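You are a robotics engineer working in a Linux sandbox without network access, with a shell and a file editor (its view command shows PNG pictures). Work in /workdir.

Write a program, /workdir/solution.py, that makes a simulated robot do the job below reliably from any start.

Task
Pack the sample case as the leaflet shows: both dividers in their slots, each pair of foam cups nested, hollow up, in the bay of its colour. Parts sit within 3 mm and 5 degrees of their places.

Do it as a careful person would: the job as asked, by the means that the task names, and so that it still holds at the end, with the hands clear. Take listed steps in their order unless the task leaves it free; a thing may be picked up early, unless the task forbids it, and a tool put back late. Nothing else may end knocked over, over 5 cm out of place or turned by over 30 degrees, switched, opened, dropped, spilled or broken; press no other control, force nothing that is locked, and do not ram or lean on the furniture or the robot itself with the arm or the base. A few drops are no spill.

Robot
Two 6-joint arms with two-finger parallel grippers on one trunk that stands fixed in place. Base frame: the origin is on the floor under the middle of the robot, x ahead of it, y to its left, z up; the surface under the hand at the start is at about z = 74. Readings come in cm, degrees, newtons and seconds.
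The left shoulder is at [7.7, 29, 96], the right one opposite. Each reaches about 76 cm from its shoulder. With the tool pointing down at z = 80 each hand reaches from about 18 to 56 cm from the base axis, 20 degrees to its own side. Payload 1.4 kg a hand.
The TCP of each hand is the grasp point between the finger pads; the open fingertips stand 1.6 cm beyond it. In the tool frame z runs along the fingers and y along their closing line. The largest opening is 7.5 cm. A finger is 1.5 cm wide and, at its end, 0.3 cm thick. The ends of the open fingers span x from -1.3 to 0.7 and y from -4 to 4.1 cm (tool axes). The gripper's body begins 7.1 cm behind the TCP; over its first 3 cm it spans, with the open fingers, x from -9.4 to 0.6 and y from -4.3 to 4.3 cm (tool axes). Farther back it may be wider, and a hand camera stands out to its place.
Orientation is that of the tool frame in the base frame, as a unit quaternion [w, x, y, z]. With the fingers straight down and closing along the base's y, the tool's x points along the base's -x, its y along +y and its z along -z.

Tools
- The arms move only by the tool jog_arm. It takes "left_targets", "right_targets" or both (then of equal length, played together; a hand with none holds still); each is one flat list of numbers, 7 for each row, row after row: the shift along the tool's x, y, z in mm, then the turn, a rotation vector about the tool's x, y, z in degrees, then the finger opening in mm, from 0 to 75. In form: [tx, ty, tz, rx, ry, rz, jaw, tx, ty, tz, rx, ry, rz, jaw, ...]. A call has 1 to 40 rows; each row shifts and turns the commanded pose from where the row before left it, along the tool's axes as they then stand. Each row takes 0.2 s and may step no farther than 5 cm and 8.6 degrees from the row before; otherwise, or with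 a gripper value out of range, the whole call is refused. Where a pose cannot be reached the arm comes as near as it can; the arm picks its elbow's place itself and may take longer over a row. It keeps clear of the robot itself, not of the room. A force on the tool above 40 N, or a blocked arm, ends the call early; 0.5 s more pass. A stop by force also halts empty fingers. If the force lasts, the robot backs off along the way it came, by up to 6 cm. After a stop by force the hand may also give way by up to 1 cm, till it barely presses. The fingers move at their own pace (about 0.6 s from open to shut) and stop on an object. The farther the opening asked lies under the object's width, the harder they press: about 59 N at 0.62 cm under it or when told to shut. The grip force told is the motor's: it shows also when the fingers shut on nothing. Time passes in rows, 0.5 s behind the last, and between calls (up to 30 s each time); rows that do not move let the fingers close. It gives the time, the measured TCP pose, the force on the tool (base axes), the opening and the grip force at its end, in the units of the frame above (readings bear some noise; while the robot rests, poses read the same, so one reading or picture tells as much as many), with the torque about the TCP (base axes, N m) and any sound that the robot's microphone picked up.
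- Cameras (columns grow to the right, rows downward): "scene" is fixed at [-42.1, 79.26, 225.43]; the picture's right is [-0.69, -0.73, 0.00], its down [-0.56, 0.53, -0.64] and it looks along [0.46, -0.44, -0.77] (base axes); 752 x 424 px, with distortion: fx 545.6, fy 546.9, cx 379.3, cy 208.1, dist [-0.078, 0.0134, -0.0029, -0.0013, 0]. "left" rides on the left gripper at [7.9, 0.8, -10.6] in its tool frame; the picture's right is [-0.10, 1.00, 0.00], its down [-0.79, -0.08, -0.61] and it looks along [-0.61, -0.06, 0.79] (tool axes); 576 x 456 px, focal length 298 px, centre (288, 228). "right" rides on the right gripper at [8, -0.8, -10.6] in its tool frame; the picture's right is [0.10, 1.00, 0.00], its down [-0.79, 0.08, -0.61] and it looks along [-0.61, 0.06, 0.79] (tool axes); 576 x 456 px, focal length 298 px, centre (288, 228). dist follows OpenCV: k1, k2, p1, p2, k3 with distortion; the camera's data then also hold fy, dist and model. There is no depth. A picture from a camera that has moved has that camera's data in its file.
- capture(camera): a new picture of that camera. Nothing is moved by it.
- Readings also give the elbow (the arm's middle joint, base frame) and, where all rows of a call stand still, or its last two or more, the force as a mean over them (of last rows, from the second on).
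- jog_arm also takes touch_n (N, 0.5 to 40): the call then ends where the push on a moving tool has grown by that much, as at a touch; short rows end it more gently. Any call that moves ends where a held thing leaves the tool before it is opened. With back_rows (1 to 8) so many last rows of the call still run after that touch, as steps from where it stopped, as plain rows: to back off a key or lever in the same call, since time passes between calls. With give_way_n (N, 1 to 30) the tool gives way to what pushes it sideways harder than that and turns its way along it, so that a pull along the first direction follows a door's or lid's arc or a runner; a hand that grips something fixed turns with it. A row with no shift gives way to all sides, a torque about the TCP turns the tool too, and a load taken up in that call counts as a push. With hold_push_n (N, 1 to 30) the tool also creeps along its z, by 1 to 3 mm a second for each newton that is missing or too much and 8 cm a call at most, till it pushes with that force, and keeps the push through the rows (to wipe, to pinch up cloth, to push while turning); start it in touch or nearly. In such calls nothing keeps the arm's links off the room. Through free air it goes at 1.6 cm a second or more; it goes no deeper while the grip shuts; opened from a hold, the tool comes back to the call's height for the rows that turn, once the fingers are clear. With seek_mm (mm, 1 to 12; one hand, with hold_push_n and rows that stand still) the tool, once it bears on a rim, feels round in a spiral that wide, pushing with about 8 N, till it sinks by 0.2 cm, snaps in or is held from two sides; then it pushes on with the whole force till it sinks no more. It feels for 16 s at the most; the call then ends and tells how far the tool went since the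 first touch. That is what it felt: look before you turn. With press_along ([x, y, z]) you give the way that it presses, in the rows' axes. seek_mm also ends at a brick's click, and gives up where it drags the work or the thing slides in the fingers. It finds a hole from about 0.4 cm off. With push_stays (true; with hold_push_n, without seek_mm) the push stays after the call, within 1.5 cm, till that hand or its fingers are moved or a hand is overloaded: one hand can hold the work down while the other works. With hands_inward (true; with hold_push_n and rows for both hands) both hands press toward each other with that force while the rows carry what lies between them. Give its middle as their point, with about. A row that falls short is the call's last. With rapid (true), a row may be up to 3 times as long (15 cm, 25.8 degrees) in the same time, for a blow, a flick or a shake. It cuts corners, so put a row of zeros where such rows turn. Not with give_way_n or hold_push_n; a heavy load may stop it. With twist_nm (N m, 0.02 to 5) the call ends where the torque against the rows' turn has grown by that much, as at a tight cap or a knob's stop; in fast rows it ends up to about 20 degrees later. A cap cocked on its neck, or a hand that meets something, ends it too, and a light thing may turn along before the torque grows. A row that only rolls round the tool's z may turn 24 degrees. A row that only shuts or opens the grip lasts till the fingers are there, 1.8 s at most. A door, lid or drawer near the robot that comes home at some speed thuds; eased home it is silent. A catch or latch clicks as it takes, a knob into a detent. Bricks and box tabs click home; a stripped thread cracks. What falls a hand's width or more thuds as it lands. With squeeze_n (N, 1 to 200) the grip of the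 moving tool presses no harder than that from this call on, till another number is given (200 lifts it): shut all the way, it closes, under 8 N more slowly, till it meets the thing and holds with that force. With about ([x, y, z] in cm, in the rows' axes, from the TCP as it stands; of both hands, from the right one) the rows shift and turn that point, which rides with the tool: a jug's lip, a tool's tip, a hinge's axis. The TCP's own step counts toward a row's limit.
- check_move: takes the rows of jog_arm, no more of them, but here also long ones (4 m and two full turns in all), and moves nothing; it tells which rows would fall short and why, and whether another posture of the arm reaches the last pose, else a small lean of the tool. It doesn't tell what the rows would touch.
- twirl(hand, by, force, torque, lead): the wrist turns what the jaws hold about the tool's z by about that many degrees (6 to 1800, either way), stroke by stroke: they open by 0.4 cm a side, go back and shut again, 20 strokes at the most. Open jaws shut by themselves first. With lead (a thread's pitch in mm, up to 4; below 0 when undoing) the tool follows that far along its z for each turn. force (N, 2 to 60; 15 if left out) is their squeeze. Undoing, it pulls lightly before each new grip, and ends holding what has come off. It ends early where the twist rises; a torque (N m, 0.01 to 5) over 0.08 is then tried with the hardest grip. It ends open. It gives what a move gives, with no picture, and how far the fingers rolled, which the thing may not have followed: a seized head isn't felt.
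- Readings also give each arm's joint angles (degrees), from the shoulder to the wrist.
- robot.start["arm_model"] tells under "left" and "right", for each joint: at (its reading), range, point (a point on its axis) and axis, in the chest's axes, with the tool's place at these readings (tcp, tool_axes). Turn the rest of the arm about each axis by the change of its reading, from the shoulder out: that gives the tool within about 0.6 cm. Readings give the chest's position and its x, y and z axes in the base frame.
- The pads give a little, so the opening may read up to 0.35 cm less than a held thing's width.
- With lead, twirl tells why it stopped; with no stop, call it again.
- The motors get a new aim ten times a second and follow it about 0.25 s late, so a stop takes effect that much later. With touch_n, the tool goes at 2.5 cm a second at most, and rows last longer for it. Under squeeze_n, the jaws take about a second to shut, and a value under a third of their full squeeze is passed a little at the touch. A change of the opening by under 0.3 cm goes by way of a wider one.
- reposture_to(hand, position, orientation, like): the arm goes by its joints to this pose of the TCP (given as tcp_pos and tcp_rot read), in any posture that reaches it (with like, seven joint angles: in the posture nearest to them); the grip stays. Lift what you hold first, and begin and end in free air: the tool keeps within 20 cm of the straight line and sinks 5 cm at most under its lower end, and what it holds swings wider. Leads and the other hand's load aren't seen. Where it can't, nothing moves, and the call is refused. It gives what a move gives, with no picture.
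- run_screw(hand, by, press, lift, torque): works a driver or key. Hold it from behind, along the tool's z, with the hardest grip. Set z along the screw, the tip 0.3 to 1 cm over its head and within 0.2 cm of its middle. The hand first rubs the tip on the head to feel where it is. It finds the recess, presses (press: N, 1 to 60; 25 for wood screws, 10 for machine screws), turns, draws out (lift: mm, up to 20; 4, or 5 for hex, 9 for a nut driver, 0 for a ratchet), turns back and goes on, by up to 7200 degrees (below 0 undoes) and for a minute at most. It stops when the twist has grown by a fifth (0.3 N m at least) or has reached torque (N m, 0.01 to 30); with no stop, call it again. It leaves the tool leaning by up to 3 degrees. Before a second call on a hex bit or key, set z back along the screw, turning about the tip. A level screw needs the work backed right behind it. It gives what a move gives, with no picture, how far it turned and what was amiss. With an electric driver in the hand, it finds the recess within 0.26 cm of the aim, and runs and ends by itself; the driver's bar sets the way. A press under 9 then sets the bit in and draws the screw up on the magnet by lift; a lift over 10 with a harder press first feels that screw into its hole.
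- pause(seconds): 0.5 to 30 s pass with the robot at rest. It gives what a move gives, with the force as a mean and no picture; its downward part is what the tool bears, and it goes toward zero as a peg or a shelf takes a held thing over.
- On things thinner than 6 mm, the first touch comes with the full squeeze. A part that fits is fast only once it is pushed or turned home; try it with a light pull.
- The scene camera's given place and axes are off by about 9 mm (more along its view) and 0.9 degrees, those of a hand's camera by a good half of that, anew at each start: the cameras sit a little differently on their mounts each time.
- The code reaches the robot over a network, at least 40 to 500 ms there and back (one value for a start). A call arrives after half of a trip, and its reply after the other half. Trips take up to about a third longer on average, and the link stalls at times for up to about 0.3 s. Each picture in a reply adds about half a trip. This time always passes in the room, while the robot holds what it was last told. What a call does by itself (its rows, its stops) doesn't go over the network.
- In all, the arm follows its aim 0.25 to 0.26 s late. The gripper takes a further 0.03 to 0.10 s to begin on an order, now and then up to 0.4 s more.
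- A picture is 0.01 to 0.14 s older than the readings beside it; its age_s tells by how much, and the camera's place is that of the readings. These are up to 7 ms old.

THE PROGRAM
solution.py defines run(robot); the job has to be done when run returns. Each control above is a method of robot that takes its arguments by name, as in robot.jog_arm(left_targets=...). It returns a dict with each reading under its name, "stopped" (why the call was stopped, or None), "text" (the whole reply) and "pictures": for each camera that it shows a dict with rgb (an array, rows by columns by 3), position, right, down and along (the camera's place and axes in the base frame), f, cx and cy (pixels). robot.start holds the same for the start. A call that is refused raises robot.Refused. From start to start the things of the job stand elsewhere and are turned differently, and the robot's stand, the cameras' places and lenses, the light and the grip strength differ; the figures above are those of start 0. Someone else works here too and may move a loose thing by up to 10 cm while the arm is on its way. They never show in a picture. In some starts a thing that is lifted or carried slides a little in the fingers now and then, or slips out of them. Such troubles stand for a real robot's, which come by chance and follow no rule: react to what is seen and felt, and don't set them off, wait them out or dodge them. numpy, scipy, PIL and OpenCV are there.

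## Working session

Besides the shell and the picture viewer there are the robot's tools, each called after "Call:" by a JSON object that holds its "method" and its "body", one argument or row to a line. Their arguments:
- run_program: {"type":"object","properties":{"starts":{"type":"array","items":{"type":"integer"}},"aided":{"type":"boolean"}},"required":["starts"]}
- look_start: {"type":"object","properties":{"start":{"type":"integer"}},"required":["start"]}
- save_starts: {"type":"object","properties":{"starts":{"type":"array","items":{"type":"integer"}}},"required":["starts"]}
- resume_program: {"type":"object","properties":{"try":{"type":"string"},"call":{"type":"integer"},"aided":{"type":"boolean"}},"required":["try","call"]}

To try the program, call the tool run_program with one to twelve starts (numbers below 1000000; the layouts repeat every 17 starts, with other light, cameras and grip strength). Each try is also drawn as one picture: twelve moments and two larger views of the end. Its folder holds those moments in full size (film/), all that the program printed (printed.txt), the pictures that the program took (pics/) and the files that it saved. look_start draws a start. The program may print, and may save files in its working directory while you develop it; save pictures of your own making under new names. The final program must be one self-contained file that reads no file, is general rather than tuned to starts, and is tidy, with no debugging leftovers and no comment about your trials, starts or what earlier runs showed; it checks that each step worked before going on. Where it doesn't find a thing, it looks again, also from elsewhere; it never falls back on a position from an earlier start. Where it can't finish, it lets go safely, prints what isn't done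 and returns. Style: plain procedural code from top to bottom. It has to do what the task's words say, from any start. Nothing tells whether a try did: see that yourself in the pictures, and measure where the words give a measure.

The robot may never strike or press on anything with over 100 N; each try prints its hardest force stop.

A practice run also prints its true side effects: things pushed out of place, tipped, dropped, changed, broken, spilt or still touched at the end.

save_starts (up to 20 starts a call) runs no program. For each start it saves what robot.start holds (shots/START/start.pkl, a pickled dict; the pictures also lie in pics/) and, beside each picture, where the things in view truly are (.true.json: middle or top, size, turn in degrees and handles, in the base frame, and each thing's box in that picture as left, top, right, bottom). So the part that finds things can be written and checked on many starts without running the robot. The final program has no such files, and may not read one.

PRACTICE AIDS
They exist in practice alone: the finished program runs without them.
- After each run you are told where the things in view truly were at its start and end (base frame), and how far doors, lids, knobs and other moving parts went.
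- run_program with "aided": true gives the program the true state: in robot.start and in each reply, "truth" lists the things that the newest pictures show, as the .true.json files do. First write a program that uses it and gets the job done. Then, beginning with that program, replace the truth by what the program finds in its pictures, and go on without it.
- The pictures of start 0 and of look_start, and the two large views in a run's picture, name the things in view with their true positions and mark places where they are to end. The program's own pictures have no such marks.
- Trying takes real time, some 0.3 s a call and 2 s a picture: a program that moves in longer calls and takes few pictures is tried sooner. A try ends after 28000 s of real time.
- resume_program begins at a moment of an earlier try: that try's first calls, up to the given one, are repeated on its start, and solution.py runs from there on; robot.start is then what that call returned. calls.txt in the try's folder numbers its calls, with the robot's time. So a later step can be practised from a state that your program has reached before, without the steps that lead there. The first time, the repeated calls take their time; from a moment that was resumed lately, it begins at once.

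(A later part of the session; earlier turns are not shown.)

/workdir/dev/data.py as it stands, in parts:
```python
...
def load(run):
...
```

Call:
{"method": "run_program", "body": {
  "starts": [22,31,18,37,23,8,9,28,12,13,15,16],
  "aided": true
}}

```text
start 22: the program ran to its end; ended at 1050 s after 848 calls; force stops 0; side effects: none; picture: runs/018_start22/film.png
truly, at the start (base frame, cm): slotted divider middle [21.2, 5.5, 77.0], turned -90.0 degrees; foam cup middle [39.0, 25.5, 76.6], turned -90.0 degrees; foam cup middle [25.0, -14.5, 76.6], turned -10.0 degrees; foam cup middle [42.1, -30.1, 76.6], turned 178.0 degrees; foam cup middle [22.8, 41.8, 76.6], turned -14.0 degrees; foam cup middle [39.7, -17.6, 76.6], turned 103.0 degrees; foam cup middle [25.0, 25.5, 76.6], turned 84.0 degrees; foam cup middle [46.4, 38.9, 76.6], turned 113.0 degrees; sample case middle [36.0, 5.5, 77.3], turned -90.0 degrees; sample case board middle [32.0, 5.5, 75.1], turned -90.0 degrees; sample case leaflet middle [61.7, -4.0, 87.3], turned -95.0 degrees
truly, at the end (base frame, cm): slotted divider middle [36.0, 5.5, 77.4], turned -90.0 degrees; slotted divider middle [36.1, 5.4, 77.4], turned 0.0 degrees; foam cup middle [41.7, 11.3, 77.6], turned -89.0 degrees; foam cup middle [41.7, 11.3, 77.0], turned -89.0 degrees; foam cup middle [42.0, -0.4, 77.0], turned -90.0 degrees; foam cup middle [42.0, -0.3, 77.6], turned 90.0 degrees; foam cup middle [30.3, 11.4, 77.6], turned 90.0 degrees; foam cup middle [30.2, 11.4, 77.0], turned 90.0 degrees; foam cup middle [30.2, -0.3, 77.6], turned -90.0 degrees; sample case middle [36.0, 5.5, 77.3], turned -90.0 degrees; sample case board middle [32.0, 5.5, 75.1], turned -90.0 degrees; sample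 case leaflet middle [61.7, -4.0, 87.3], turned -95.0 degrees
The case is packed.

start 31: the program ran to its end; ended at 312 s after 201 calls; force stops 0; side effects: none; picture: runs/018_start31/film.png
truly, at the start (base frame, cm): slotted divider middle [21.2, 5.5, 77.0], turned -90.0 degrees; slotted divider middle [17.7, 5.5, 77.0], turned -90.0 degrees; foam cup middle [41.0, 25.5, 76.6], turned 150.0 degrees; foam cup middle [25.0, -14.5, 76.6], turned -10.0 degrees; foam cup middle [47.4, -33.4, 76.6], turned -78.0 degrees; foam cup middle [21.1, 48.2, 76.6], turned 12.0 degrees; foam cup middle [41.1, -17.1, 76.6], turned 96.0 degrees; foam cup middle [25.0, 25.5, 76.6], turned 84.0 degrees; foam cup middle [42.2, 41.6, 76.6], turned -37.0 degrees; sample case middle [36.0, 5.5, 77.3], turned -90.0 degrees; sample case board middle [32.0, 5.5, 75.1], turned -90.0 degrees; sample case leaflet middle [64.0, -3.2, 87.3], turned -80.0 degrees
truly, at the end (base frame, cm): slotted divider middle [35.9, 5.5, 77.4], turned -90.0 degrees; slotted divider middle [17.7, 5.5, 77.0], turned -90.0 degrees; foam cup middle [41.0, 25.5, 76.6], turned 150.0 degrees; foam cup middle [25.0, -14.5, 76.6], turned -10.0 degrees; foam cup middle [47.4, -33.4, 76.6], turned -78.0 degrees; foam cup middle [21.1, 48.2, 76.6], turned 12.0 degrees; foam cup middle [41.1, -17.1, 76.6], turned 96.0 degrees; foam cup middle [25.0, 25.5, 76.6], turned 84.0 degrees; foam cup middle [42.2, 41.6, 76.6], turned -37.0 degrees; foam cup middle [21.5, -32.5, 76.6], turned 135.0 degrees; sample case middle [36.0, 5.5, 77.3], turned -90.0 degrees; sample case board middle [32.0, 5.5, 75.1], turned -90.0 degrees; sample case leaflet middle [64.0, -3.2, 87.3], turned -80.0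 degrees
Trouble: there is no grip for a yellow divider
Trouble: there is no grip for a yellow divider
Trouble: there is no grip for a yellow divider
Trouble: there is no grip for a yellow divider
Trouble: there is no grip for a yellow divider
Trouble: there is no grip for a yellow divider
Trouble: there is no grip for a yellow divider
Trouble: there is no grip for a yellow divider
Trouble: there is no grip for a yellow divider
Trouble: there is no grip for a yellow divider
Trouble: there is no grip for a yellow divider
Stopped: there is no grip for a yellow divider. Not packed: yellow divider, black cup, black cup, pink cup, pink cup, beige cup, beige cup, white cup, white cup

start 18: the program ran to its end; ended at 1008 s after 694 calls; force stops 0; side effects: none; picture: runs/018_start18/film.png
truly, at the start (base frame, cm): slotted divider middle [26.2, -9.5, 77.0], turned -90.0 degrees; slotted divider middle [22.7, -9.5, 77.0], turned -90.0 degrees; foam cup middle [44.0, 10.5, 76.6], turned -90.0 degrees; foam cup middle [28.8, -36.2, 76.6], turned -57.0 degrees; foam cup middle [47.6, -47.2, 76.6], turned -154.0 degrees; foam cup middle [28.2, 25.6, 76.6], turned -144.0 degrees; foam cup middle [44.0, -29.5, 76.6], turned 4.0 degrees; foam cup middle [30.0, 10.5, 76.6], turned 84.0 degrees; foam cup middle [47.2, 29.9, 76.6], turned -157.0 degrees; foam cup middle [28.6, -53.6, 76.3], turned 158.0 degrees; sample case board middle [37.0, -9.5, 75.1], turned -90.0 degrees; sample case middle [41.0, -9.5, 77.3], turned -90.0 degrees; sample case leaflet middle [70.0, -16.1, 87.3], turned -86.0 degrees
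truly, at the end (base frame, cm): slotted divider middle [41.1, -9.5, 77.4], turned -90.0 degrees; slotted divider middle [41.1, -9.6, 77.4], turned 180.0 degrees; foam cup middle [47.5, 10.7, 77.5], turned -143.0 degrees; foam cup middle [45.8, 17.7, 77.0], turned 179.0 degrees; foam cup middle [47.6, -47.2, 76.6], turned -154.0 degrees; foam cup middle [46.9, -15.2, 77.0], turned -90.0 degrees; foam cup middle [35.3, -3.7, 77.0], turned 88.0 degrees; foam cup middle [30.0, 10.5, 76.6], turned 84.0 degrees; foam cup middle [35.2, -15.1, 77.0], turned 90.0 degrees; sample case middle [41.0, -9.5, 77.3], turned -90.0 degrees; sample case board middle [37.0, -9.5, 75.1], turned -90.0 degrees; sample case leaflet middle [70.0, -16.1, 87.3], turned -86.0 degrees
Trouble: the black cup is not where it was
Trouble: the black cup is not where it was
Trouble: the black cup is not where it was
Trouble: the black cup is not where it was
Trouble: the black cup is not where it was
Trouble: the black cup is not where it was
Trouble: the black cup is not where it was
Trouble: the black cup is not where it was
Trouble: the black cup is not where it was
Trouble: the black cup is not where it was
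Trouble: the black cup is not where it was
Stopped: the black cup is not where it was. Not packed: black cup, black cup, pink cup, beige cup, white cup

start 37: the program ran to its end; ended at 629 s after 486 calls; force stops 0; side effects: none; picture: runs/018_start37/film.png
truly, at the start (base frame, cm): slotted divider middle [36.2, 10.5, 77.0], turned -90.0 degrees; slotted divider middle [32.7, 10.5, 77.0], turned -90.0 degrees; foam cup middle [54.0, 30.5, 76.6], turned -90.0 degrees; foam cup middle [40.0, -9.5, 76.6], turned -10.0 degrees; foam cup middle [56.7, -31.5, 76.6], turned 46.0 degrees; foam cup middle [35.0, 50.1, 76.6], turned -153.0 degrees; foam cup middle [54.0, -9.5, 76.6], turned 4.0 degrees; foam cup middle [40.0, 30.5, 76.6], turned 84.0 degrees; foam cup middle [50.8, 52.6, 76.6], turned -84.0 degrees; foam cup middle [40.4, -27.6, 76.6], turned 89.0 degrees; sample case board middle [47.0, 10.5, 75.1], turned -90.0 degrees; sample case middle [51.0, 10.5, 77.3], turned -90.0 degrees
truly, at the end (base frame, cm): slotted divider middle [51.0, 10.5, 77.4], turned -90.0 degrees; slotted divider middle [51.0, 10.5, 77.4], turned 0.0 degrees; foam cup middle [56.6, 16.4, 77.6], turned -90.0 degrees; foam cup middle [56.7, 16.4, 77.0], turned -90.0 degrees; foam cup middle [57.0, 4.6, 77.0], turned 88.0 degrees; foam cup middle [56.9, 4.7, 77.6], turned 88.0 degrees; foam cup middle [45.3, 16.4, 77.6], turned 90.0 degrees; foam cup middle [45.2, 16.3, 77.0], turned 90.0 degrees; foam cup middle [45.4, 4.6, 77.0], turned -90.0 degrees; foam cup middle [45.3, 4.7, 77.6], turned 90.0 degrees; sample case middle [51.0, 10.5, 77.3], turned -90.0 degrees; sample case board middle [47.0, 10.5, 75.1], turned -90.0 degrees; sample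 case leaflet middle [75.7, 21.1, 87.3], turned -89.0 degrees
The case is packed.

start 23: the program ran to its end; ended at 1651 s after 1133 calls; force stops 0; side effects: none; picture: runs/018_start23/film.png
truly, at the start (base frame, cm): slotted divider middle [26.2, 0.5, 77.0], turned -90.0 degrees; slotted divider middle [22.7, 0.5, 77.0], turned -90.0 degrees; foam cup middle [44.8, 26.7, 76.6], turned -59.0 degrees; foam cup middle [30.0, -19.5, 76.6], turned -10.0 degrees; foam cup middle [48.9, -33.3, 76.6], turned 117.0 degrees; foam cup middle [24.0, 35.0, 76.6], turned 127.0 degrees; foam cup middle [44.0, -19.5, 76.6], turned 4.0 degrees; foam cup middle [30.0, 20.5, 76.6], turned 84.0 degrees; foam cup middle [41.0, 44.4, 76.4], turned 88.0 degrees; foam cup middle [30.2, -37.5, 76.6], turned 73.0 degrees; sample case middle [41.0, 0.5, 77.3], turned -90.0 degrees; sample case board middle [37.0, 0.5, 75.1], turned -90.0 degrees; sample case leaflet middle [69.6, -7.6, 87.3], turned -94.0 degrees
truly, at the end (base frame, cm): slotted divider middle [41.1, 0.6, 77.4], turned -90.0 degrees; slotted divider middle [41.1, 0.5, 77.4], turned 180.0 degrees; foam cup middle [46.7, 6.3, 77.6], turned -90.0 degrees; foam cup middle [46.8, 6.4, 77.0], turned -89.0 degrees; foam cup middle [47.0, -5.3, 77.6], turned 90.0 degrees; foam cup middle [47.1, -5.3, 77.0], turned -90.0 degrees; foam cup middle [35.3, 6.5, 77.0], turned 90.0 degrees; foam cup middle [35.2, 6.3, 77.7], turned 91.0 degrees; foam cup middle [35.2, -5.2, 77.6], turned -90.0 degrees; foam cup middle [35.1, -5.1, 77.0], turned 90.0 degrees; sample case middle [41.1, 0.6, 77.3], turned -90.0 degrees; sample case board middle [37.0, 0.5, 75.1], turned -90.0 degrees; sample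 case leaflet middle [69.6, -7.6, 87.3], turned -94.0 degrees
Trouble: the yellow divider does not go into its slots
Trouble: the fingers did not shut on the beige cup as they should
Trouble: the fingers did not shut on the beige cup as they should
Trouble: the case is not where it was
The case is packed.

start 8: the program ran to its end; ended at 1536 s after 950 calls; force stops 0; side effects: none; picture: runs/018_start8/film.png
truly, at the start (base frame, cm): slotted divider middle [31.2, -9.5, 77.0], turned -90.0 degrees; slotted divider middle [27.7, -9.5, 77.0], turned -90.0 degrees; foam cup middle [51.2, 10.2, 76.6], turned -90.0 degrees; foam cup middle [35.0, -29.5, 76.6], turned -10.0 degrees; foam cup middle [55.0, -48.3, 76.6], turned -134.0 degrees; foam cup middle [32.5, 26.0, 76.6], turned 129.0 degrees; foam cup middle [49.0, -29.5, 76.6], turned 4.0 degrees; foam cup middle [35.0, 10.5, 76.6], turned 84.0 degrees; foam cup middle [54.1, 23.8, 76.6], turned 121.0 degrees; foam cup middle [28.7, -46.6, 76.6], turned 26.0 degrees; sample case board middle [42.0, -9.5, 75.1], turned -90.0 degrees; sample case middle [46.0, -9.5, 77.3], turned -90.0 degrees
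truly, at the end (base frame, cm): slotted divider middle [46.0, -9.5, 77.4], turned -90.0 degrees; slotted divider middle [46.1, -9.4, 77.4], turned 180.0 degrees; foam cup middle [52.9, 9.8, 77.2], turned -142.0 degrees; foam cup middle [52.9, 9.8, 76.6], turned -142.0 degrees; foam cup middle [51.9, -15.4, 77.0], turned -90.0 degrees; foam cup middle [32.5, 26.0, 76.6], turned 129.0 degrees; foam cup middle [40.1, -3.7, 77.0], turned 90.0 degrees; foam cup middle [35.0, 10.5, 76.6], turned 84.0 degrees; foam cup middle [54.1, 23.8, 76.6], turned 121.0 degrees; foam cup middle [40.2, -15.3, 77.0], turned 92.0 degrees; sample case middle [46.0, -9.5, 77.3], turned -90.0 degrees; sample case board middle [42.0, -9.5, 75.1], turned -90.0 degrees; sample case leaflet middle [73.7, -7.2, 87.3], turned -97.0 degrees
Trouble: the fingers did not shut on the black cup as they should
Trouble: the fingers did not shut on the black cup as they should
Trouble: a black cup is not to be seen
Trouble: a black cup is not to be seen
Trouble: a black cup is not to be seen
Trouble: the fingers did not shut on the black cup as they should
Trouble: the black cup is not where it was
Trouble: the black cup is not where it was
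Trouble: the black cup is not where it was
Trouble: the black cup is not where it was
Trouble: the fingers did not shut on the black cup as they should
Stopped: the fingers did not shut on the black cup as they should. Not packed: black cup, black cup, pink cup, beige cup, white cup

start 9: the program ran to its end; ended at 869 s after 714 calls; force stops 0; side effects: none; picture: runs/018_start9/film.png
truly, at the start (base frame, cm): slotted divider middle [31.2, 0.5, 77.0], turned -90.0 degrees; slotted divider middle [27.7, 0.5, 77.0], turned -90.0 degrees; foam cup middle [49.0, 20.5, 76.6], turned -90.0 degrees; foam cup middle [35.0, -19.5, 76.6], turned -10.0 degrees; foam cup middle [57.1, -34.3, 76.6], turned 176.0 degrees; foam cup middle [30.4, 41.1, 76.6], turned -157.0 degrees; foam cup middle [49.0, -19.5, 76.6], turned 4.0 degrees; foam cup middle [35.0, 20.5, 76.6], turned 84.0 degrees; foam cup middle [55.4, 35.2, 76.6], turned 131.0 degrees; foam cup middle [27.3, -37.5, 76.6], turned 100.0 degrees; sample case board middle [42.0, 0.5, 75.1], turned -90.0 degrees; sample case middle [46.0, 0.5, 77.3], turned -90.0 degrees
truly, at the end (base frame, cm): slotted divider middle [46.0, 0.5, 77.4], turned -90.0 degrees; slotted divider middle [46.1, 0.5, 77.4], turned 0.0 degrees; foam cup middle [51.8, 6.2, 77.0], turned -90.0 degrees; foam cup middle [51.8, 6.2, 77.6], turned 90.0 degrees; foam cup middle [51.8, -5.3, 77.6], turned -90.0 degrees; foam cup middle [51.9, -5.3, 77.0], turned -90.0 degrees; foam cup middle [40.2, 6.3, 77.0], turned 89.0 degrees; foam cup middle [40.3, 6.3, 77.6], turned 90.0 degrees; foam cup middle [40.3, -5.4, 77.0], turned 90.0 degrees; foam cup middle [40.3, -5.4, 77.6], turned -90.0 degrees; sample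 case middle [46.0, 0.5, 77.3], turned -90.0 degrees; sample case board middle [42.0, 0.5, 75.1], turned -90.0 degrees; sample case leaflet middle [75.6, 2.6, 87.3], turned -80.0 degrees
The case is packed.

start 28: the program ran to its end; ended at 957 s after 775 calls; force stops 0; side effects: none; picture: runs/018_start28/film.png
truly, at the start (base frame, cm): slotted divider middle [36.2, -9.5, 77.0], turned -90.0 degrees; slotted divider middle [32.7, -9.5, 77.0], turned -90.0 degrees; foam cup middle [54.0, 10.5, 76.6], turned -90.0 degrees; foam cup middle [40.0, -29.5, 76.6], turned -10.0 degrees; foam cup middle [48.8, -51.8, 76.6], turned 104.0 degrees; foam cup middle [45.8, 26.1, 76.6], turned 166.0 degrees; foam cup middle [54.0, -29.5, 76.6], turned 4.0 degrees; foam cup middle [36.5, 9.0, 76.6], turned 1.0 degrees; foam cup middle [62.8, 23.3, 76.6], turned 162.0 degrees; foam cup middle [34.6, -44.0, 76.6], turned -175.0 degrees; sample case board middle [47.0, -9.5, 75.1], turned -90.0 degrees; sample case middle [51.0, -9.5, 77.3], turned -90.0 degrees
truly, at the end (base frame, cm): slotted divider middle [51.0, -9.4, 77.4], turned -90.0 degrees; slotted divider middle [51.0, -9.5, 77.4], turned -180.0 degrees; foam cup middle [56.9, -3.7, 77.0], turned -89.0 degrees; foam cup middle [56.9, -3.5, 77.7], turned -90.0 degrees; foam cup middle [56.6, -15.2, 77.7], turned 89.0 degrees; foam cup middle [56.8, -15.3, 77.0], turned 90.0 degrees; foam cup middle [45.1, -3.7, 77.0], turned 90.0 degrees; foam cup middle [45.3, -3.7, 77.7], turned 90.0 degrees; foam cup middle [45.3, -15.5, 77.6], turned 90.0 degrees; foam cup middle [45.2, -15.4, 77.0], turned -90.0 degrees; sample case middle [51.0, -9.5, 77.3], turned -90.0 degrees; sample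 case board middle [47.0, -9.5, 75.1], turned -90.0 degrees; sample case leaflet middle [76.1, -13.3, 87.3], turned -88.0 degrees
Trouble: the yellow divider does not go into its slots
Trouble: a pose is out of reach
The case is packed.

start 12: the program ran to its end; ended at 1177 s after 910 calls; force stops 0; side effects: none; picture: runs/018_start12/film.png
truly, at the start (base frame, cm): slotted divider middle [31.2, 0.5, 77.0], turned -90.0 degrees; slotted divider middle [27.7, 0.5, 77.0], turned -90.0 degrees; foam cup middle [49.0, 20.5, 76.6], turned -90.0 degrees; foam cup middle [35.0, -19.5, 76.6], turned -10.0 degrees; foam cup middle [52.7, -37.5, 76.6], turned -2.0 degrees; foam cup middle [27.1, 39.1, 76.6], turned 3.0 degrees; foam cup middle [49.0, -19.5, 76.6], turned 4.0 degrees; foam cup middle [35.0, 20.5, 76.6], turned 84.0 degrees; foam cup middle [50.3, 38.9, 76.6], turned 152.0 degrees; foam cup middle [33.4, -38.0, 76.6], turned -143.0 degrees; sample case board middle [42.0, 0.5, 75.1], turned -90.0 degrees; sample case middle [46.0, 0.5, 77.3], turned -90.0 degrees
truly, at the end (base frame, cm): slotted divider middle [46.0, 0.5, 77.4], turned -90.0 degrees; slotted divider middle [46.1, 0.6, 77.4], turned -180.0 degrees; foam cup middle [51.9, 6.3, 77.6], turned -91.0 degrees; foam cup middle [51.9, 6.3, 77.0], turned 88.0 degrees; foam cup middle [51.7, -5.4, 77.0], turned 90.0 degrees; foam cup middle [51.8, -5.2, 77.7], turned -89.0 degrees; foam cup middle [40.2, 6.4, 77.0], turned 90.0 degrees; foam cup middle [40.3, 6.3, 77.7], turned 90.0 degrees; foam cup middle [40.2, -5.4, 77.0], turned 90.0 degrees; foam cup middle [40.3, -5.3, 77.6], turned -90.0 degrees; sample case middle [46.0, 0.5, 77.3], turned -90.0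 degrees; sample case board middle [42.0, 0.5, 75.1], turned -90.0 degrees; sample case leaflet middle [74.5, -4.1, 87.3], turned -80.0 degrees
Trouble: the case is not where it was
The case is packed.

start 13: the program ran to its end; ended at 2104 s after 1554 calls; force stops 0; side effects: none; picture: runs/018_start13/film.png
truly, at the start (base frame, cm): slotted divider middle [31.2, 5.5, 77.0], turned -90.0 degrees; slotted divider middle [27.7, 5.5, 77.0], turned -90.0 degrees; foam cup middle [49.0, 25.5, 76.6], turned -90.0 degrees; foam cup middle [35.0, -14.5, 76.6], turned -10.0 degrees; foam cup middle [54.8, -35.6, 76.6], turned 102.0 degrees; foam cup middle [29.4, 38.4, 76.6], turned 85.0 degrees; foam cup middle [49.0, -14.5, 76.6], turned 4.0 degrees; foam cup middle [35.0, 25.5, 76.6], turned 84.0 degrees; foam cup middle [54.1, 44.7, 76.6], turned -24.0 degrees; foam cup middle [39.8, -29.1, 76.6], turned -102.0 degrees; sample case board middle [42.0, 5.5, 75.1], turned -90.0 degrees; sample case middle [46.0, 5.5, 77.3], turned -90.0 degrees
truly, at the end (base frame, cm): slotted divider middle [46.3, 5.5, 77.4], turned 0.0 degrees; foam cup middle [51.9, 27.2, 76.6], turned 45.0 degrees; foam cup middle [54.5, 11.3, 77.8], turned -81.0 degrees; foam cup middle [52.0, -0.2, 77.0], turned 90.0 degrees; foam cup middle [29.4, 38.4, 76.6], turned 85.0 degrees; foam cup middle [40.4, 11.3, 77.0], turned 89.0 degrees; foam cup middle [35.0, 25.5, 76.6], turned 84.0 degrees; foam cup middle [54.3, 44.3, 76.6], turned -20.0 degrees; foam cup middle [40.5, -0.2, 77.0], turned -90.0 degrees; sample case middle [46.3, 5.5, 77.3], turned -90.0 degrees; sample case board middle [42.0, 5.5, 75.1], turned -90.0 degrees; sample case leaflet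 middle [75.9, 6.9, 87.3], turned -101.0 degrees
Trouble: the fingers did not shut on the white cup as they should
Trouble: the left arm did not get where it was sent (stopped in row 8 (left hand): the held thing left the tool; the commanded pose is now the measured one)
Trouble: the fingers did not shut on the black cup as they should
Trouble: the arm was stopped (stopped in row 6 (left hand): the held thing left the tool; the commanded pose is now the measured one)
Trouble: the black cup is not in the fingers
Trouble: the left arm did not get where it was sent (stopped in row 9 (left hand): the held thing left the tool; the commanded pose is now the measured one)
Trouble: a black cup is not to be seen
Trouble: the fingers did not shut on the black cup as they should
Trouble: the fingers did not shut on the black cup as they should
Stopped: the parts do not come to sit in their places. Not packed: black cup, black cup, pink cup, beige cup, white cup

start 15: the program ran to its end; ended at 1523 s after 1075 calls; force stops 0; side effects: none; picture: runs/018_start15/film.png
truly, at the start (base frame, cm): slotted divider middle [26.2, 5.5, 77.0], turned -90.0 degrees; slotted divider middle [22.7, 5.5, 77.0], turned -90.0 degrees; foam cup middle [49.9, 30.9, 76.6], turned 81.0 degrees; foam cup middle [30.0, -14.5, 76.6], turned -10.0 degrees; foam cup middle [46.0, -34.0, 76.6], turned -57.0 degrees; foam cup middle [22.6, 40.0, 76.6], turned 163.0 degrees; foam cup middle [44.0, -14.5, 76.6], turned 4.0 degrees; foam cup middle [32.7, 24.5, 76.6], turned -86.0 degrees; foam cup middle [48.0, 47.5, 76.6], turned 138.0 degrees; foam cup middle [26.6, -31.8, 76.6], turned -120.0 degrees; sample case middle [41.0, 5.5, 77.3], turned -90.0 degrees; sample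 case board middle [37.0, 5.5, 75.1], turned -90.0 degrees; sample case leaflet middle [70.1, -4.9, 87.3], turned -97.0 degrees
truly, at the end (base frame, cm): slotted divider middle [41.1, 5.5, 77.4], turned -90.0 degrees; slotted divider middle [41.1, 5.6, 77.4], turned 0.0 degrees; foam cup middle [46.8, 11.4, 77.6], turned 89.0 degrees; foam cup middle [46.8, 11.4, 77.0], turned -91.0 degrees; foam cup middle [46.9, -0.3, 77.0], turned -90.0 degrees; foam cup middle [46.9, -0.3, 77.6], turned -90.0 degrees; foam cup middle [35.3, 11.4, 77.6], turned -90.0 degrees; foam cup middle [35.3, -0.2, 77.0], turned 90.0 degrees; foam cup middle [35.4, -0.2, 77.6], turned 90.0 degrees; sample case middle [41.0, 5.6, 77.3], turned -90.0 degrees; sample case board middle [37.0, 5.5, 75.1], turned -90.0 degrees; sample case leaflet middle [70.1, -4.9, 87.3], turned -97.0 degrees
Trouble: the fingers did not shut on the beige cup as they should
Trouble: the fingers did not shut on the beige cup as they should
Trouble: the fingers do not get to the beige cup
Trouble: the beige cup cannot be set down as it is held
The case is packed.

start 16: the program ran to its end; ended at 718 s after 494 calls; force stops 0; side effects: none; picture: runs/018_start16/film.png
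truly, at the start (base frame, cm): slotted divider middle [31.2, 0.5, 77.0], turned -90.0 degrees; slotted divider middle [27.7, 0.5, 77.0], turned -90.0 degrees; foam cup middle [47.7, 19.8, 76.6], turned -169.0 degrees; foam cup middle [35.0, -19.5, 76.6], turned -10.0 degrees; foam cup middle [57.5, -35.5, 76.6], turned 35.0 degrees; foam cup middle [35.2, 36.6, 76.6], turned 34.0 degrees; foam cup middle [54.1, -18.5, 76.6], turned -81.0 degrees; foam cup middle [35.0, 20.5, 76.6], turned 84.0 degrees; foam cup middle [54.9, 37.6, 76.6], turned 16.0 degrees; foam cup middle [33.4, -42.3, 76.6], turned -33.0 degrees; sample case board middle [42.0, 0.5, 75.1], turned -90.0 degrees; sample case middle [46.0, 0.5, 77.3], turned -90.0 degrees
truly, at the end (base frame, cm): slotted divider middle [45.9, 0.4, 77.4], turned -90.0 degrees; slotted divider middle [46.0, 0.5, 77.4], turned 0.0 degrees; foam cup middle [51.7, 6.2, 77.7], turned -91.0 degrees; foam cup middle [51.9, 6.3, 77.0], turned 88.0 degrees; foam cup middle [51.8, -5.3, 77.6], turned 89.0 degrees; foam cup middle [51.7, -5.3, 77.0], turned 89.0 degrees; foam cup middle [40.3, 6.3, 77.0], turned -91.0 degrees; foam cup middle [40.3, 6.4, 77.7], turned 90.0 degrees; foam cup middle [40.3, -5.3, 77.0], turned -89.0 degrees; foam cup middle [40.3, -5.3, 77.6], turned 91.0 degrees; sample case middle [46.0, 0.5, 77.3], turned -90.0 degrees; sample case board middle [42.0, 0.5, 75.1], turned -90.0 degrees; sample case leaflet middle [75.7, 1.4, 87.3], turned -93.0 degrees
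The case is packed.
```

```bash
cd /workdir/runs; for s in 22 31 18 37 23 8 9 28 12 13 15 16; do echo "== $s"; grep -h "^tips" 018_start$s/log.txt; grep -h "INSPECT.*False\|INSPECT unseen\|TROUBLE" 018_start$s/log.txt | cut -c1-170 | head -30; done
```

```text
== 22
tips left [ 0.02  0.07  0.1  -0.17  0.06  0.18] 519 0.88
tips right [ 0.09  0.07  0.17 -0.1   0.08  0.19] 544 0.93
INSPECT white cup 0 False [0.26] [ 0.08 -0.24  0.06  0.1   0.25  1.27] 123 0.95
INSPECT white cup 0 False [0.28] [ 0.15 -0.24 -0.08  0.15 -0.15  1.47] 134 1.0
INSPECT pink cup 1 False [0.05 0.09 0.26] [ 0.05 -0.09  0.08 -3.5   1.01 -0.1 ] 126 1.0
INSPECT pink cup 1 False [0.11 0.17 0.31] [ 0.14 -0.09 -0.   -3.52  0.85 -0.24] 134 1.0
INSPECT pink cup 0 False [0.48] [ 0.47  0.14 -0.04 -0.   -0.09 -9.62] 133 0.99
== 31
tips left [ 0.05 -0.02 -0.05  0.06  0.05 -0.08] 470 0.8
tips right [-0.14  0.03  0.04 -0.03  0.02  0.09] 501 0.85
TROUBLE there is no grip for a yellow divider
TROUBLE there is no grip for a yellow divider
TROUBLE there is no grip for a yellow divider
TROUBLE there is no grip for a yellow divider
TROUBLE there is no grip for a yellow divider
TROUBLE there is no grip for a yellow divider
TROUBLE there is no grip for a yellow divider
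INSPECT unseen blue divider 61 0.69 None None
TROUBLE there is no grip for a yellow divider
TROUBLE there is no grip for a yellow divider
TROUBLE there is no grip for a yellow divider
TROUBLE there is no grip for a yellow divider
== 18
tips left [ 0.02  0.02 -0.08  0.03  0.1  -0.04] 528 0.9
tips right [-0.11  0.08  0.14 -0.08  0.08  0.09] 512 0.87
INSPECT black cup 1 False [0.31 0.36 0.35] [-0.21 -0.29 -0.12  0.25  0.16 -1.89] 107 0.93
INSPECT black cup 1 False [0.27 0.38 0.51] [-0.22 -0.23 -0.17  2.82  0.41 -2.04] 128 0.96
INSPECT unseen black cup 60 0.44 0.26 [ 1.64 -0.01 -0.  ]
INSPECT unseen black cup 81 0.62 0.26 [ 1.63 -0.01 -0.  ]
INSPECT unseen black cup 47 0.33 0.25 [ 1.69 -0.02 -0.  ]
TROUBLE the black cup is not where it was
INSPECT black cup 0 False [0.86] [-0.46 -0.68 -0.04  0.94  0.02 -8.37] 119 0.93
TROUBLE the black cup is not where it was
TROUBLE the black cup is not where it was
TROUBLE the black cup is not where it was
TROUBLE the black cup is not where it was
TROUBLE the black cup is not where it was
TROUBLE the black cup is not where it was
TROUBLE the black cup is not where it was
TROUBLE the black cup is not where it was
TROUBLE the black cup is not where it was
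TROUBLE the black cup is not where it was
== 37
tips left [-0.05 -0.05  0.17  0.01  0.07 -0.06] 508 0.86
tips right [ 0.05  0.05  0.26  0.03  0.04 -0.02] 474 0.81
== 23
tips left [-0.02  0.01  0.16 -0.18 -0.01  0.23] 493 0.84
tips right [-0.03  0.09  0.12  0.02 -0.01 -0.05] 494 0.84
TROUBLE the yellow divider does not go into its slots
INSPECT black cup 1 False [0.01 0.11 0.31] [ 0.03 -0.05 -0.05 -3.02  2.1   0.16] 104 0.85
INSPECT black cup 1 False [0.11 0.11 0.26] [-0.06 -0.12 -0.19 -3.6   2.4   0.15] 117 0.87
INSPECT black cup 0 False [0.42] [ 0.4   0.02 -0.18 -0.65  0.38 -7.59] 117 0.87
INSPECT pink cup 1 False [0.1  0.18 0.24] [ 0.11 -0.1  -0.03 -0.93  1.63 -0.01] 121 1.0
INSPECT beige cup 1 False [0.04 0.08 0.26] [ 0.08 -0.04  0.1   1.23 -3.31  0.45] 134 1.0
TROUBLE the fingers did not shut on the beige cup as they should
INSPECT beige cup 0 False [0.61] [-0.45 -0.09  0.69  0.66  0.53 -3.72] 131 1.0
TROUBLE the fingers did not shut on the beige cup as they should
INSPECT beige cup 0 False [1.32] [ -0.46  -1.91   1.07 -14.88   3.78  17.7 ] 132 0.99
INSPECT unseen beige cup 38 0.3 0.0 [2.55 0.26 0.3 ]
INSPECT unseen beige cup 41 0.31 0.0 [2.49 0.29 0.35]
INSPECT unseen beige cup 34 0.25 0.01 [2.59 0.27 0.34]
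INSPECT beige cup 0 False [0.99] [ 0.86  0.93  0.88  5.01 -3.84  2.73] 132 0.99
TROUBLE the case is not where it was
INSPECT beige cup 0 False [0.79] [ 0.46 -0.57  0.88 -5.89  1.94  0.99] 121 0.98
INSPECT beige cup 0 False [0.75] [ 0.47 -0.52  0.84 -6.42  1.5   1.16] 131 0.98
INSPECT beige cup 0 False [0.86] [ 0.98  0.26 -0.04 -0.37 -3.78 17.59] 127 1.0
== 8
tips left [-0.06  0.07 -0.26 -0.    0.05  0.05] 502 0.85
tips right [-0.02 -0.04  0.09  0.16  0.05 -0.23] 502 0.85
INSPECT black cup 1 False [0.06 0.15 0.26] [ 0.05 -0.1  -0.01 -0.35  2.43  0.01] 116 0.96
INSPECT black cup 1 False [0.03 0.2  0.42] [ 0.06 -0.05 -0.1   2.06  3.2   0.07] 107 0.8
TROUBLE the fingers did not shut on the black cup as they should
INSPECT black cup 0 False [0.82] [ 0.69 -0.53  0.61 -0.55 -1.11  0.35] 98 0.75
TROUBLE the fingers did not shut on the black cup as they should
INSPECT unseen black cup 40 0.28 0.18 [ 1.81 -0.03 -0.04]
INSPECT unseen black cup 54 0.36 0.18 [ 1.81 -0.03 -0.05]
INSPECT unseen black cup 35 0.24 0.15 [ 2.05 -0.02 -0.04]
TROUBLE a black cup is not to be seen
TROUBLE a black cup is not to be seen
TROUBLE a black cup is not to be seen
INSPECT unseen black cup 57 0.49 0.13 [ 1.69 -0.02 -0.04]
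INSPECT unseen black cup 51 0.42 0.13 [ 1.78 -0.02 -0.04]
INSPECT black cup 0 False [2.37] [  3.7   -1.94   2.03 -27.1  -38.64  22.95] 109 0.83
TROUBLE the fingers did not shut on the black cup as they should
INSPECT unseen black cup 77 0.52 0.22 [ 1.79 -0.03 -0.04]
INSPECT unseen black cup 80 0.56 0.22 [ 1.8  -0.03 -0.04]
INSPECT black cup 0 False [1.78] [  2.09  -2.07   1.02 -22.57 -16.35  22.06] 101 0.77
TROUBLE the black cup is not where it was
INSPECT unseen black cup 86 0.57 0.22 [ 1.76 -0.03 -0.04]
INSPECT unseen black cup 73 0.49 0.22 [ 1.8  -0.03 -0.04]
INSPECT black cup 0 False [1.78] [  2.06  -2.07   1.02 -22.35 -15.85  22.05] 116 0.87
TROUBLE the black cup is not where it was
INSPECT unseen black cup 84 0.56 0.22 [ 1.78 -0.02 -0.04]
INSPECT black cup 0 False [1.64] [  1.97  -2.06   1.15 -24.83 -15.76  21.47] 109 0.77
TROUBLE the black cup is not where it was
INSPECT unseen black cup 84 0.56 0.23 [ 1.81 -0.03 -0.04]
INSPECT unseen black cup 77 0.52 0.21 [ 1.81 -0.03 -0.04]
INSPECT black cup 0 False [1.78] [  2.05  -2.08   1.04 -22.74 -15.7   21.89] 113 0.84
TROUBLE the black cup is not where it was
== 9
tips left [-0.04 -0.04 -0.17 -0.01 -0.02 -0.04] 500 0.85
tips right [ 0.03  0.08  0.15 -0.07  0.05  0.11] 511 0.87
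INSPECT black cup 1 False [0.27 0.25 0.09] [ 0.19 -0.26 -0.06 -1.86 -1.21 -0.26] 110 0.89
INSPECT black cup 1 False [0.36 0.26 0.08] [ 0.18 -0.36 -0.14 -4.73 -1.48 -0.12] 118 0.91
INSPECT black cup 0 False [0.36] [ 0.28 -0.26 -0.11 -0.86 -0.01 -7.27] 124 0.95
== 28
tips left [-0.01 -0.    0.18 -0.04  0.06  0.02] 520 0.88
tips right [-0.14  0.02  0.1   0.08  0.15 -0.11] 516 0.88
TROUBLE the yellow divider does not go into its slots
INSPECT pink cup 0 False [0.29] [ 0.25  0.14 -0.01  0.07  0.11 -0.17] 134 0.88
INSPECT pink cup 0 False [0.31] [ 0.26  0.16 -0.08  0.17  0.16 -0.19] 116 0.98
TROUBLE a pose is out of reach
== 12
tips left [ 0.02  0.06 -0.11 -0.08  0.07  0.09] 517 0.88
tips right [-0.09  0.08  0.08  0.09  0.04 -0.16] 492 0.84
INSPECT pink cup 0 False [0.25] [ 0.15  0.21 -0.08  0.19 -0.    0.14] 121 0.9
TROUBLE the case is not where it was
INSPECT pink cup 1 False [0.65 0.61 0.41] [ 0.68  0.17  0.02 -0.32 -3.25 -2.06] 126 1.0
INSPECT pink cup 1 False [0.63 0.6  0.43] [ 0.63  0.25 -0.07 -0.18 -2.98 -2.2 ] 131 0.99
INSPECT pink cup 0 False [0.78] [  0.77   0.28  -0.08   0.12  -0.93 -10.17] 129 0.99
INSPECT pink cup 1 False [0.08 0.01 0.23] [ 0.04  0.13  0.03  3.8  -1.4   0.54] 125 0.99
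INSPECT white cup 1 False [0.35 0.41 0.42] [ 0.15 -0.37 -0.06 -0.02  0.84  0.27] 99 0.99
INSPECT white cup 1 False [0.31 0.38 0.41] [ 0.17 -0.32 -0.02  0.28  0.94  0.15] 134 1.0
INSPECT white cup 0 False [0.46] [ 0.19 -0.41  0.03  0.2   0.24 -0.92] 131 1.0
== 13
tips left [-0.09  0.02  0.07 -0.07  0.05  0.15] 538 0.91
tips right [-0.03 -0.09  0.21  0.01 -0.   -0.03] 522 0.89
TROUBLE the fingers did not shut on the white cup as they should
TROUBLE the left arm did not get where it was sent (stopped in row 8 (left hand): the held thing left the tool; the commanded pose is now the measured one)
INSPECT unseen black cup 44 0.3 0.03 [1.92 0.02 0.01]
INSPECT unseen black cup 41 0.31 0.02 [1.85 0.02 0.  ]
INSPECT unseen black cup 45 0.34 0.04 [1.93 0.02 0.  ]
INSPECT unseen black cup 38 0.29 0.02 [1.9  0.02 0.  ]
INSPECT black cup 0 False [2.38] [  3.46  -1.67   1.91 -17.06 -31.98  13.06] 127 0.82
TROUBLE the fingers did not shut on the black cup as they should
INSPECT black cup 0 False [1.04] [  1.92  -0.85   1.22 -13.25 -21.87  23.74] 127 0.87
INSPECT unseen black cup 30 0.23 0.0 [1.96 0.02 0.01]
INSPECT unseen black cup 35 0.26 0.02 [1.84 0.02 0.01]
INSPECT unseen black cup 29 0.22 0.0 [1.93 0.02 0.01]
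INSPECT unseen black cup 30 0.22 0.08 [1.92 0.03 0.01]
INSPECT black cup 0 False [0.94] [ 0.77 -0.75  0.74 -1.59 -2.67  1.  ] 126 0.94
INSPECT unseen black cup 30 0.21 0.0 [1.96 0.02 0.01]
INSPECT unseen black cup 41 0.31 0.05 [1.87 0.02 0.01]
INSPECT unseen black cup 31 0.23 0.0 [1.95 0.03 0.01]
INSPECT unseen black cup 30 0.23 0.0 [1.9  0.03 0.01]
INSPECT black cup 0 False [0.91] [ 0.76  0.5   1.01  6.26 -3.44 -0.21] 122 0.87
INSPECT unseen black cup 40 0.28 0.0 [1.98 0.02 0.01]
INSPECT black cup 0 False [0.86] [ 0.29  0.32  0.95  2.47 -1.44  1.5 ] 125 0.93
INSPECT unseen black cup 36 0.26 0.0 [1.95 0.02 0.01]
INSPECT black cup 0 False [0.71] [ 0.43  0.4   0.8  -0.74 -6.72  0.82] 127 0.95
INSPECT unseen black cup 36 0.26 0.08 [1.98 0.02 0.01]
INSPECT black cup 0 False [0.75] [ 0.4   0.14  0.83  2.75 -2.24 -4.29] 96 0.72
TROUBLE the arm was stopped (stopped in row 6 (left hand): the held thing left the tool; the commanded pose is now the measured one)
INSPECT unseen black cup 32 0.23 0.0 [1.99 0.02 0.01]
INSPECT black cup 0 False [0.68] [ 0.4   0.17  0.78  2.46 -4.95 -0.58] 125 0.93
TROUBLE the black cup is not in the fingers
INSPECT unseen black cup 100 0.65 0.23 [1.8  0.02 0.02]
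== 15
tips left [-0.06 -0.    0.08 -0.12  0.01  0.14] 516 0.88
tips right [ 0.06  0.02  0.09 -0.07  0.01  0.12] 517 0.88
INSPECT beige cup 1 False [0.39 0.46 0.5 ] [ 0.28  0.34 -0.08 -0.89  0.16 -0.47] 100 0.98
INSPECT beige cup 1 False [0.4  0.48 0.52] [ 0.28  0.35 -0.11 -1.13  0.19 -0.46] 134 1.0
TROUBLE the fingers did not shut on the beige cup as they should
INSPECT beige cup 0 False [0.75] [ 0.59  0.45  0.56 -1.2  -0.84 -3.46] 129 0.99
INSPECT unseen beige cup 98 0.69 0.22 [2.59 0.09 0.18]
INSPECT beige cup 0 False [0.63] [ 0.5   0.33  0.45 -1.29 -0.17 -1.06] 133 0.99
INSPECT unseen beige cup 42 0.31 0.01 [2.61 0.17 0.26]
INSPECT beige cup 0 False [0.72] [ 0.43  0.37  0.8   1.18 -1.13  0.6 ] 130 0.97
INSPECT unseen beige cup 90 0.65 0.22 [2.56 0.09 0.18]
INSPECT beige cup 0 False [0.74] [ 0.42  0.38  0.84  3.79 -4.35 -1.22] 132 0.99
TROUBLE the fingers did not shut on the beige cup as they should
INSPECT beige cup 0 False [0.74] [ 0.09 -0.13  0.84 -5.51  1.17  1.51] 129 0.99
INSPECT unseen beige cup 76 0.63 0.18 [2.56 0.09 0.17]
INSPECT beige cup 0 False [0.67] [-0.17  0.08  0.75 -4.27 -0.51  0.18] 129 0.99
TROUBLE the fingers do not get to the beige cup
INSPECT beige cup 0 False [0.64] [-0.15  0.7  -0.07  1.74 -0.81  4.83] 126 0.99
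TROUBLE the beige cup cannot be set down as it is held
== 16
tips left [-0.07 -0.03  0.06  0.16  0.07 -0.24] 509 0.87
tips right [-0.11 -0.06  0.    0.05  0.04 -0.02] 505 0.86
```

```bash
cd /workdir/runs; grep -n "move beige" -A32 018_start15/log.txt | sed -n 30,80p | cut -c1-190; python3 -c "
import pickle
d=pickle.load(open('018_start15/view100.pkl','rb')); print(d['truth'])" | cut -c1-1500
```

```text
267-   at grip [ 0.1   0.08  0.07  0.09 -0.21  0.11] 0.18
268-[view 87] left pick_up<take<next_step
269-   held white [-0.02  0.08 -0.09  2.23  0.24 -2.75] 114 0.93 True 1 width 0.18
270-   deliver [0.8 inf]
--
334:move beige cup left 0.25
335-[view 106] left sight_resting<pick_up<take
336-   resting beige [-0.22 -0.13  0.08 -0.09  0.01 -0.11] 127 0.93 True
337-[view 107] left sight_resting<pick_up<take
338-   resting beige [ 0.02 -0.01  0.01  0.05  0.01 -0.12] 115 0.88 True
339-   at grip [ 0.05 -0.03 -0.08  0.03  0.13  0.02] 0.2
340-[view 108] left pick_up<take<next_step
341-   held beige [ 0.08  0.05 -0.18  2.91 -0.18 -0.16] 101 0.89 True 1 width 0.2
342-   deliver [ 0. inf]
343-[view 109] left sight_work<set_down<deliver
344-   case [-0.12 -0.02 -0.02 -0.02  0.07  0.09] 137 0.86 0.76 1
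345-   held beige [-0.03 -0.01  0.05  0.33 -0.04  0.05] 102 0.9 True 1 width 0.2
346-[view 110] left sight_work<steer<set_down
347-   case [-0.04 -0.09 -0.02  0.06  0.03 -0.2 ] 158 0.74 0.6 5
348-   held beige [-0.02  0.01  0.03 -0.02 -0.02 -0.02] 95 0.84 True 1 width 0.2
349-   at 4.35 miss 0.16 [ 0.04 -0.11  0.13 -0.43  0.23  0.27] tool [ 0.02 -0.13  0.07 -0.38  0.27  0.04]
350-[view 111] left sight_work<steer<set_down
351-   case [-0.03 -0.03  0.07 -0.    0.04 -0.02] 183 0.74 0.57 5
352-   held beige [-0.01 -0.05  0.04  0.02 -0.08 -0.07] 86 0.92 True 1 width 0.2
353-   at 0.8 miss 0.09 [ 0.04 -0.07 -0.   -0.04 -0.3   0.11] tool [ 0.03 -0.02  0.04 -0.   -0.25 -0.  ]
354-   release [-0.01 -0.01 -0.04  0.01  0.21  0.21] lift 0.31 gap 0.5 az [0.69 0.72]
355-[view 112] left set_down<deliver<next_step
356-   case [ 0.17  0.22 -0.01 -0.05 -0.08  0.29] 199 0.73 0.57 5
357-INSPECT beige cup 1 False [0.39 0.46 0.5 ] [ 0.28  0.34 -0.08 -0.89  0.16 -0.47] 100 0.98
358-[view 113] left look_at<inspect_closely<next_step
359-   case [ 0.   -0.12 -0.   -0.03 -0.05 -0.21] 345 0.97 0.95 1
360-INSPECT beige cup 1 False [0.4  0.48 0.52] [ 0.28  0.35 -0.11 -1.13  0.19 -0.46] 134 1.0
361:move beige cup left 0.45
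362-[view 114] left sight_resting<pick_up<take
363-   resting beige [-0.09  0.05  0.04  0.4   0.17 -0.01] 124 1.0 True
364-[view 115] left sight_resting<pick_up<take
365-   resting beige [ 0.09  0.1   0.01 -0.03 -0.05  0.32] 123 1.0 True
366-   at grip [ 0.03 -0.    0.07 -0.09 -0.07  0.15] 0.1
367-TROUBLE the fingers did not shut on the beige cup as they should
368-[view 116] left look_at<find_case<review
369-   case [ 0.01 -0.04 -0.06 -0.12 -0.16  0.04] 356 0.96 0.93 1
370-INSPECT blue divider 0 True [0.04 0.03] [-0.01  0.02  0.02 -0.08  0.02 -0.16] 67 0.93
371-INSPECT yellow divider 0 True [0.05 0.03] [-0.03  0.01  0.11 -0.16 -0.    0.17] 78 0.99
372-INSPECT black cup 1 True [0.02 0.01 0.1 ] [ 0.02 -0.06 -0.01 -1.95 -0.34 -0.49] 112 0.93
373-INSPECT pink cup 1 True [0.04 0.1  0.1 ] [ 0.05 -0.08 -0.07 -0.11  0.53  0.22] 136 1.0
374-INSPECT white cup 0 True [0.11] [ 0.11 -0.05  0.03 -0.67  0.    0.24] 93 1.0
375-[view 117] left look_at<inspect_closely<next_step
376-   case [-0.09 -0.12  0.01  0.05  0.13 -0.18] 317 0.97 0.95 1
377-INSPECT beige cup 0 False [0.75] [ 0.59  0.45  0.56 -1.2  -0.84 -3.46] 129 0.99
378:move beige cup left 0.0
379-[view 118] left sight_resting<pick_up<take
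[{'name': 'slotted divider', 'centre': [41.0, 5.5, 77.4], 'size': [22.5, 0.3, 4.4], 'yaw': -90.0, 'tilt': 0, 'foot_top_z': [75.2, 79.6]}, {'name': 'slotted divider', 'centre': [41.0, 5.5, 77.4], 'size': [22.5, 0.3, 4.4], 'yaw': 0.0, 'tilt': 0, 'foot_top_z': [75.2, 79.6]}, {'name': 'foam cup', 'centre': [46.8, 11.3, 77.6], 'size': [10.0, 10.0, 3.6], 'yaw': 90.0, 'tilt': 1, 'foot_top_z': [75.7, 79.5]}, {'name': 'foam cup', 'centre': [46.8, 11.4, 77.0], 'size': [10.0, 10.0, 3.6], 'yaw': -90.0, 'tilt': 0, 'foot_top_z': [75.2, 78.8]}, {'name': 'foam cup', 'centre': [46.9, -0.4, 77.0], 'size': [10.0, 10.0, 3.6], 'yaw': -90.0, 'tilt': 0, 'foot_top_z': [75.2, 78.8]}, {'name': 'foam cup', 'centre': [22.6, 40.0, 76.6], 'size': [10.0, 10.0, 3.6], 'yaw': 163.0, 'tilt': 0, 'foot_top_z': [74.8, 78.4]}, {'name': 'foam cup', 'centre': [35.2, 11.4, 77.0], 'size': [10.0, 10.0, 3.6], 'yaw': 90.0, 'tilt': 0, 'foot_top_z': [75.2, 78.8]}, {'name': 'foam cup', 'centre': [32.7, 24.5, 76.6], 'size': [10.0, 10.0, 3.6], 'yaw': -86.0, 'tilt': 0, 'foot_top_z': [74.8, 78.4]}, {'name': 'foam cup', 'centre': [35.3, -0.3, 77.0], 'size': [10.0, 10.0, 3.6], 'yaw': 90.0, 'tilt': 0, 'foot_top_z': [75.2, 78.8]}, {'name': 'foam cup', 'centre': [26.6, -31.8, 76.6], 'size': [10.0, 10.0, 3.6], 'yaw': -120.0, 'tilt': 0, 'foot_top_z': [74.8, 78.4]}, {'name': 'sample case board', 'centre': [37.0, 5.5, 75.1], 'size': [86.0, 32.0, 2.2], 'yaw': -90.0, 'tilt': 0, 'foot_top_z': [74.0, 76.2]}, {'name': 'sample case', 'centre'
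```

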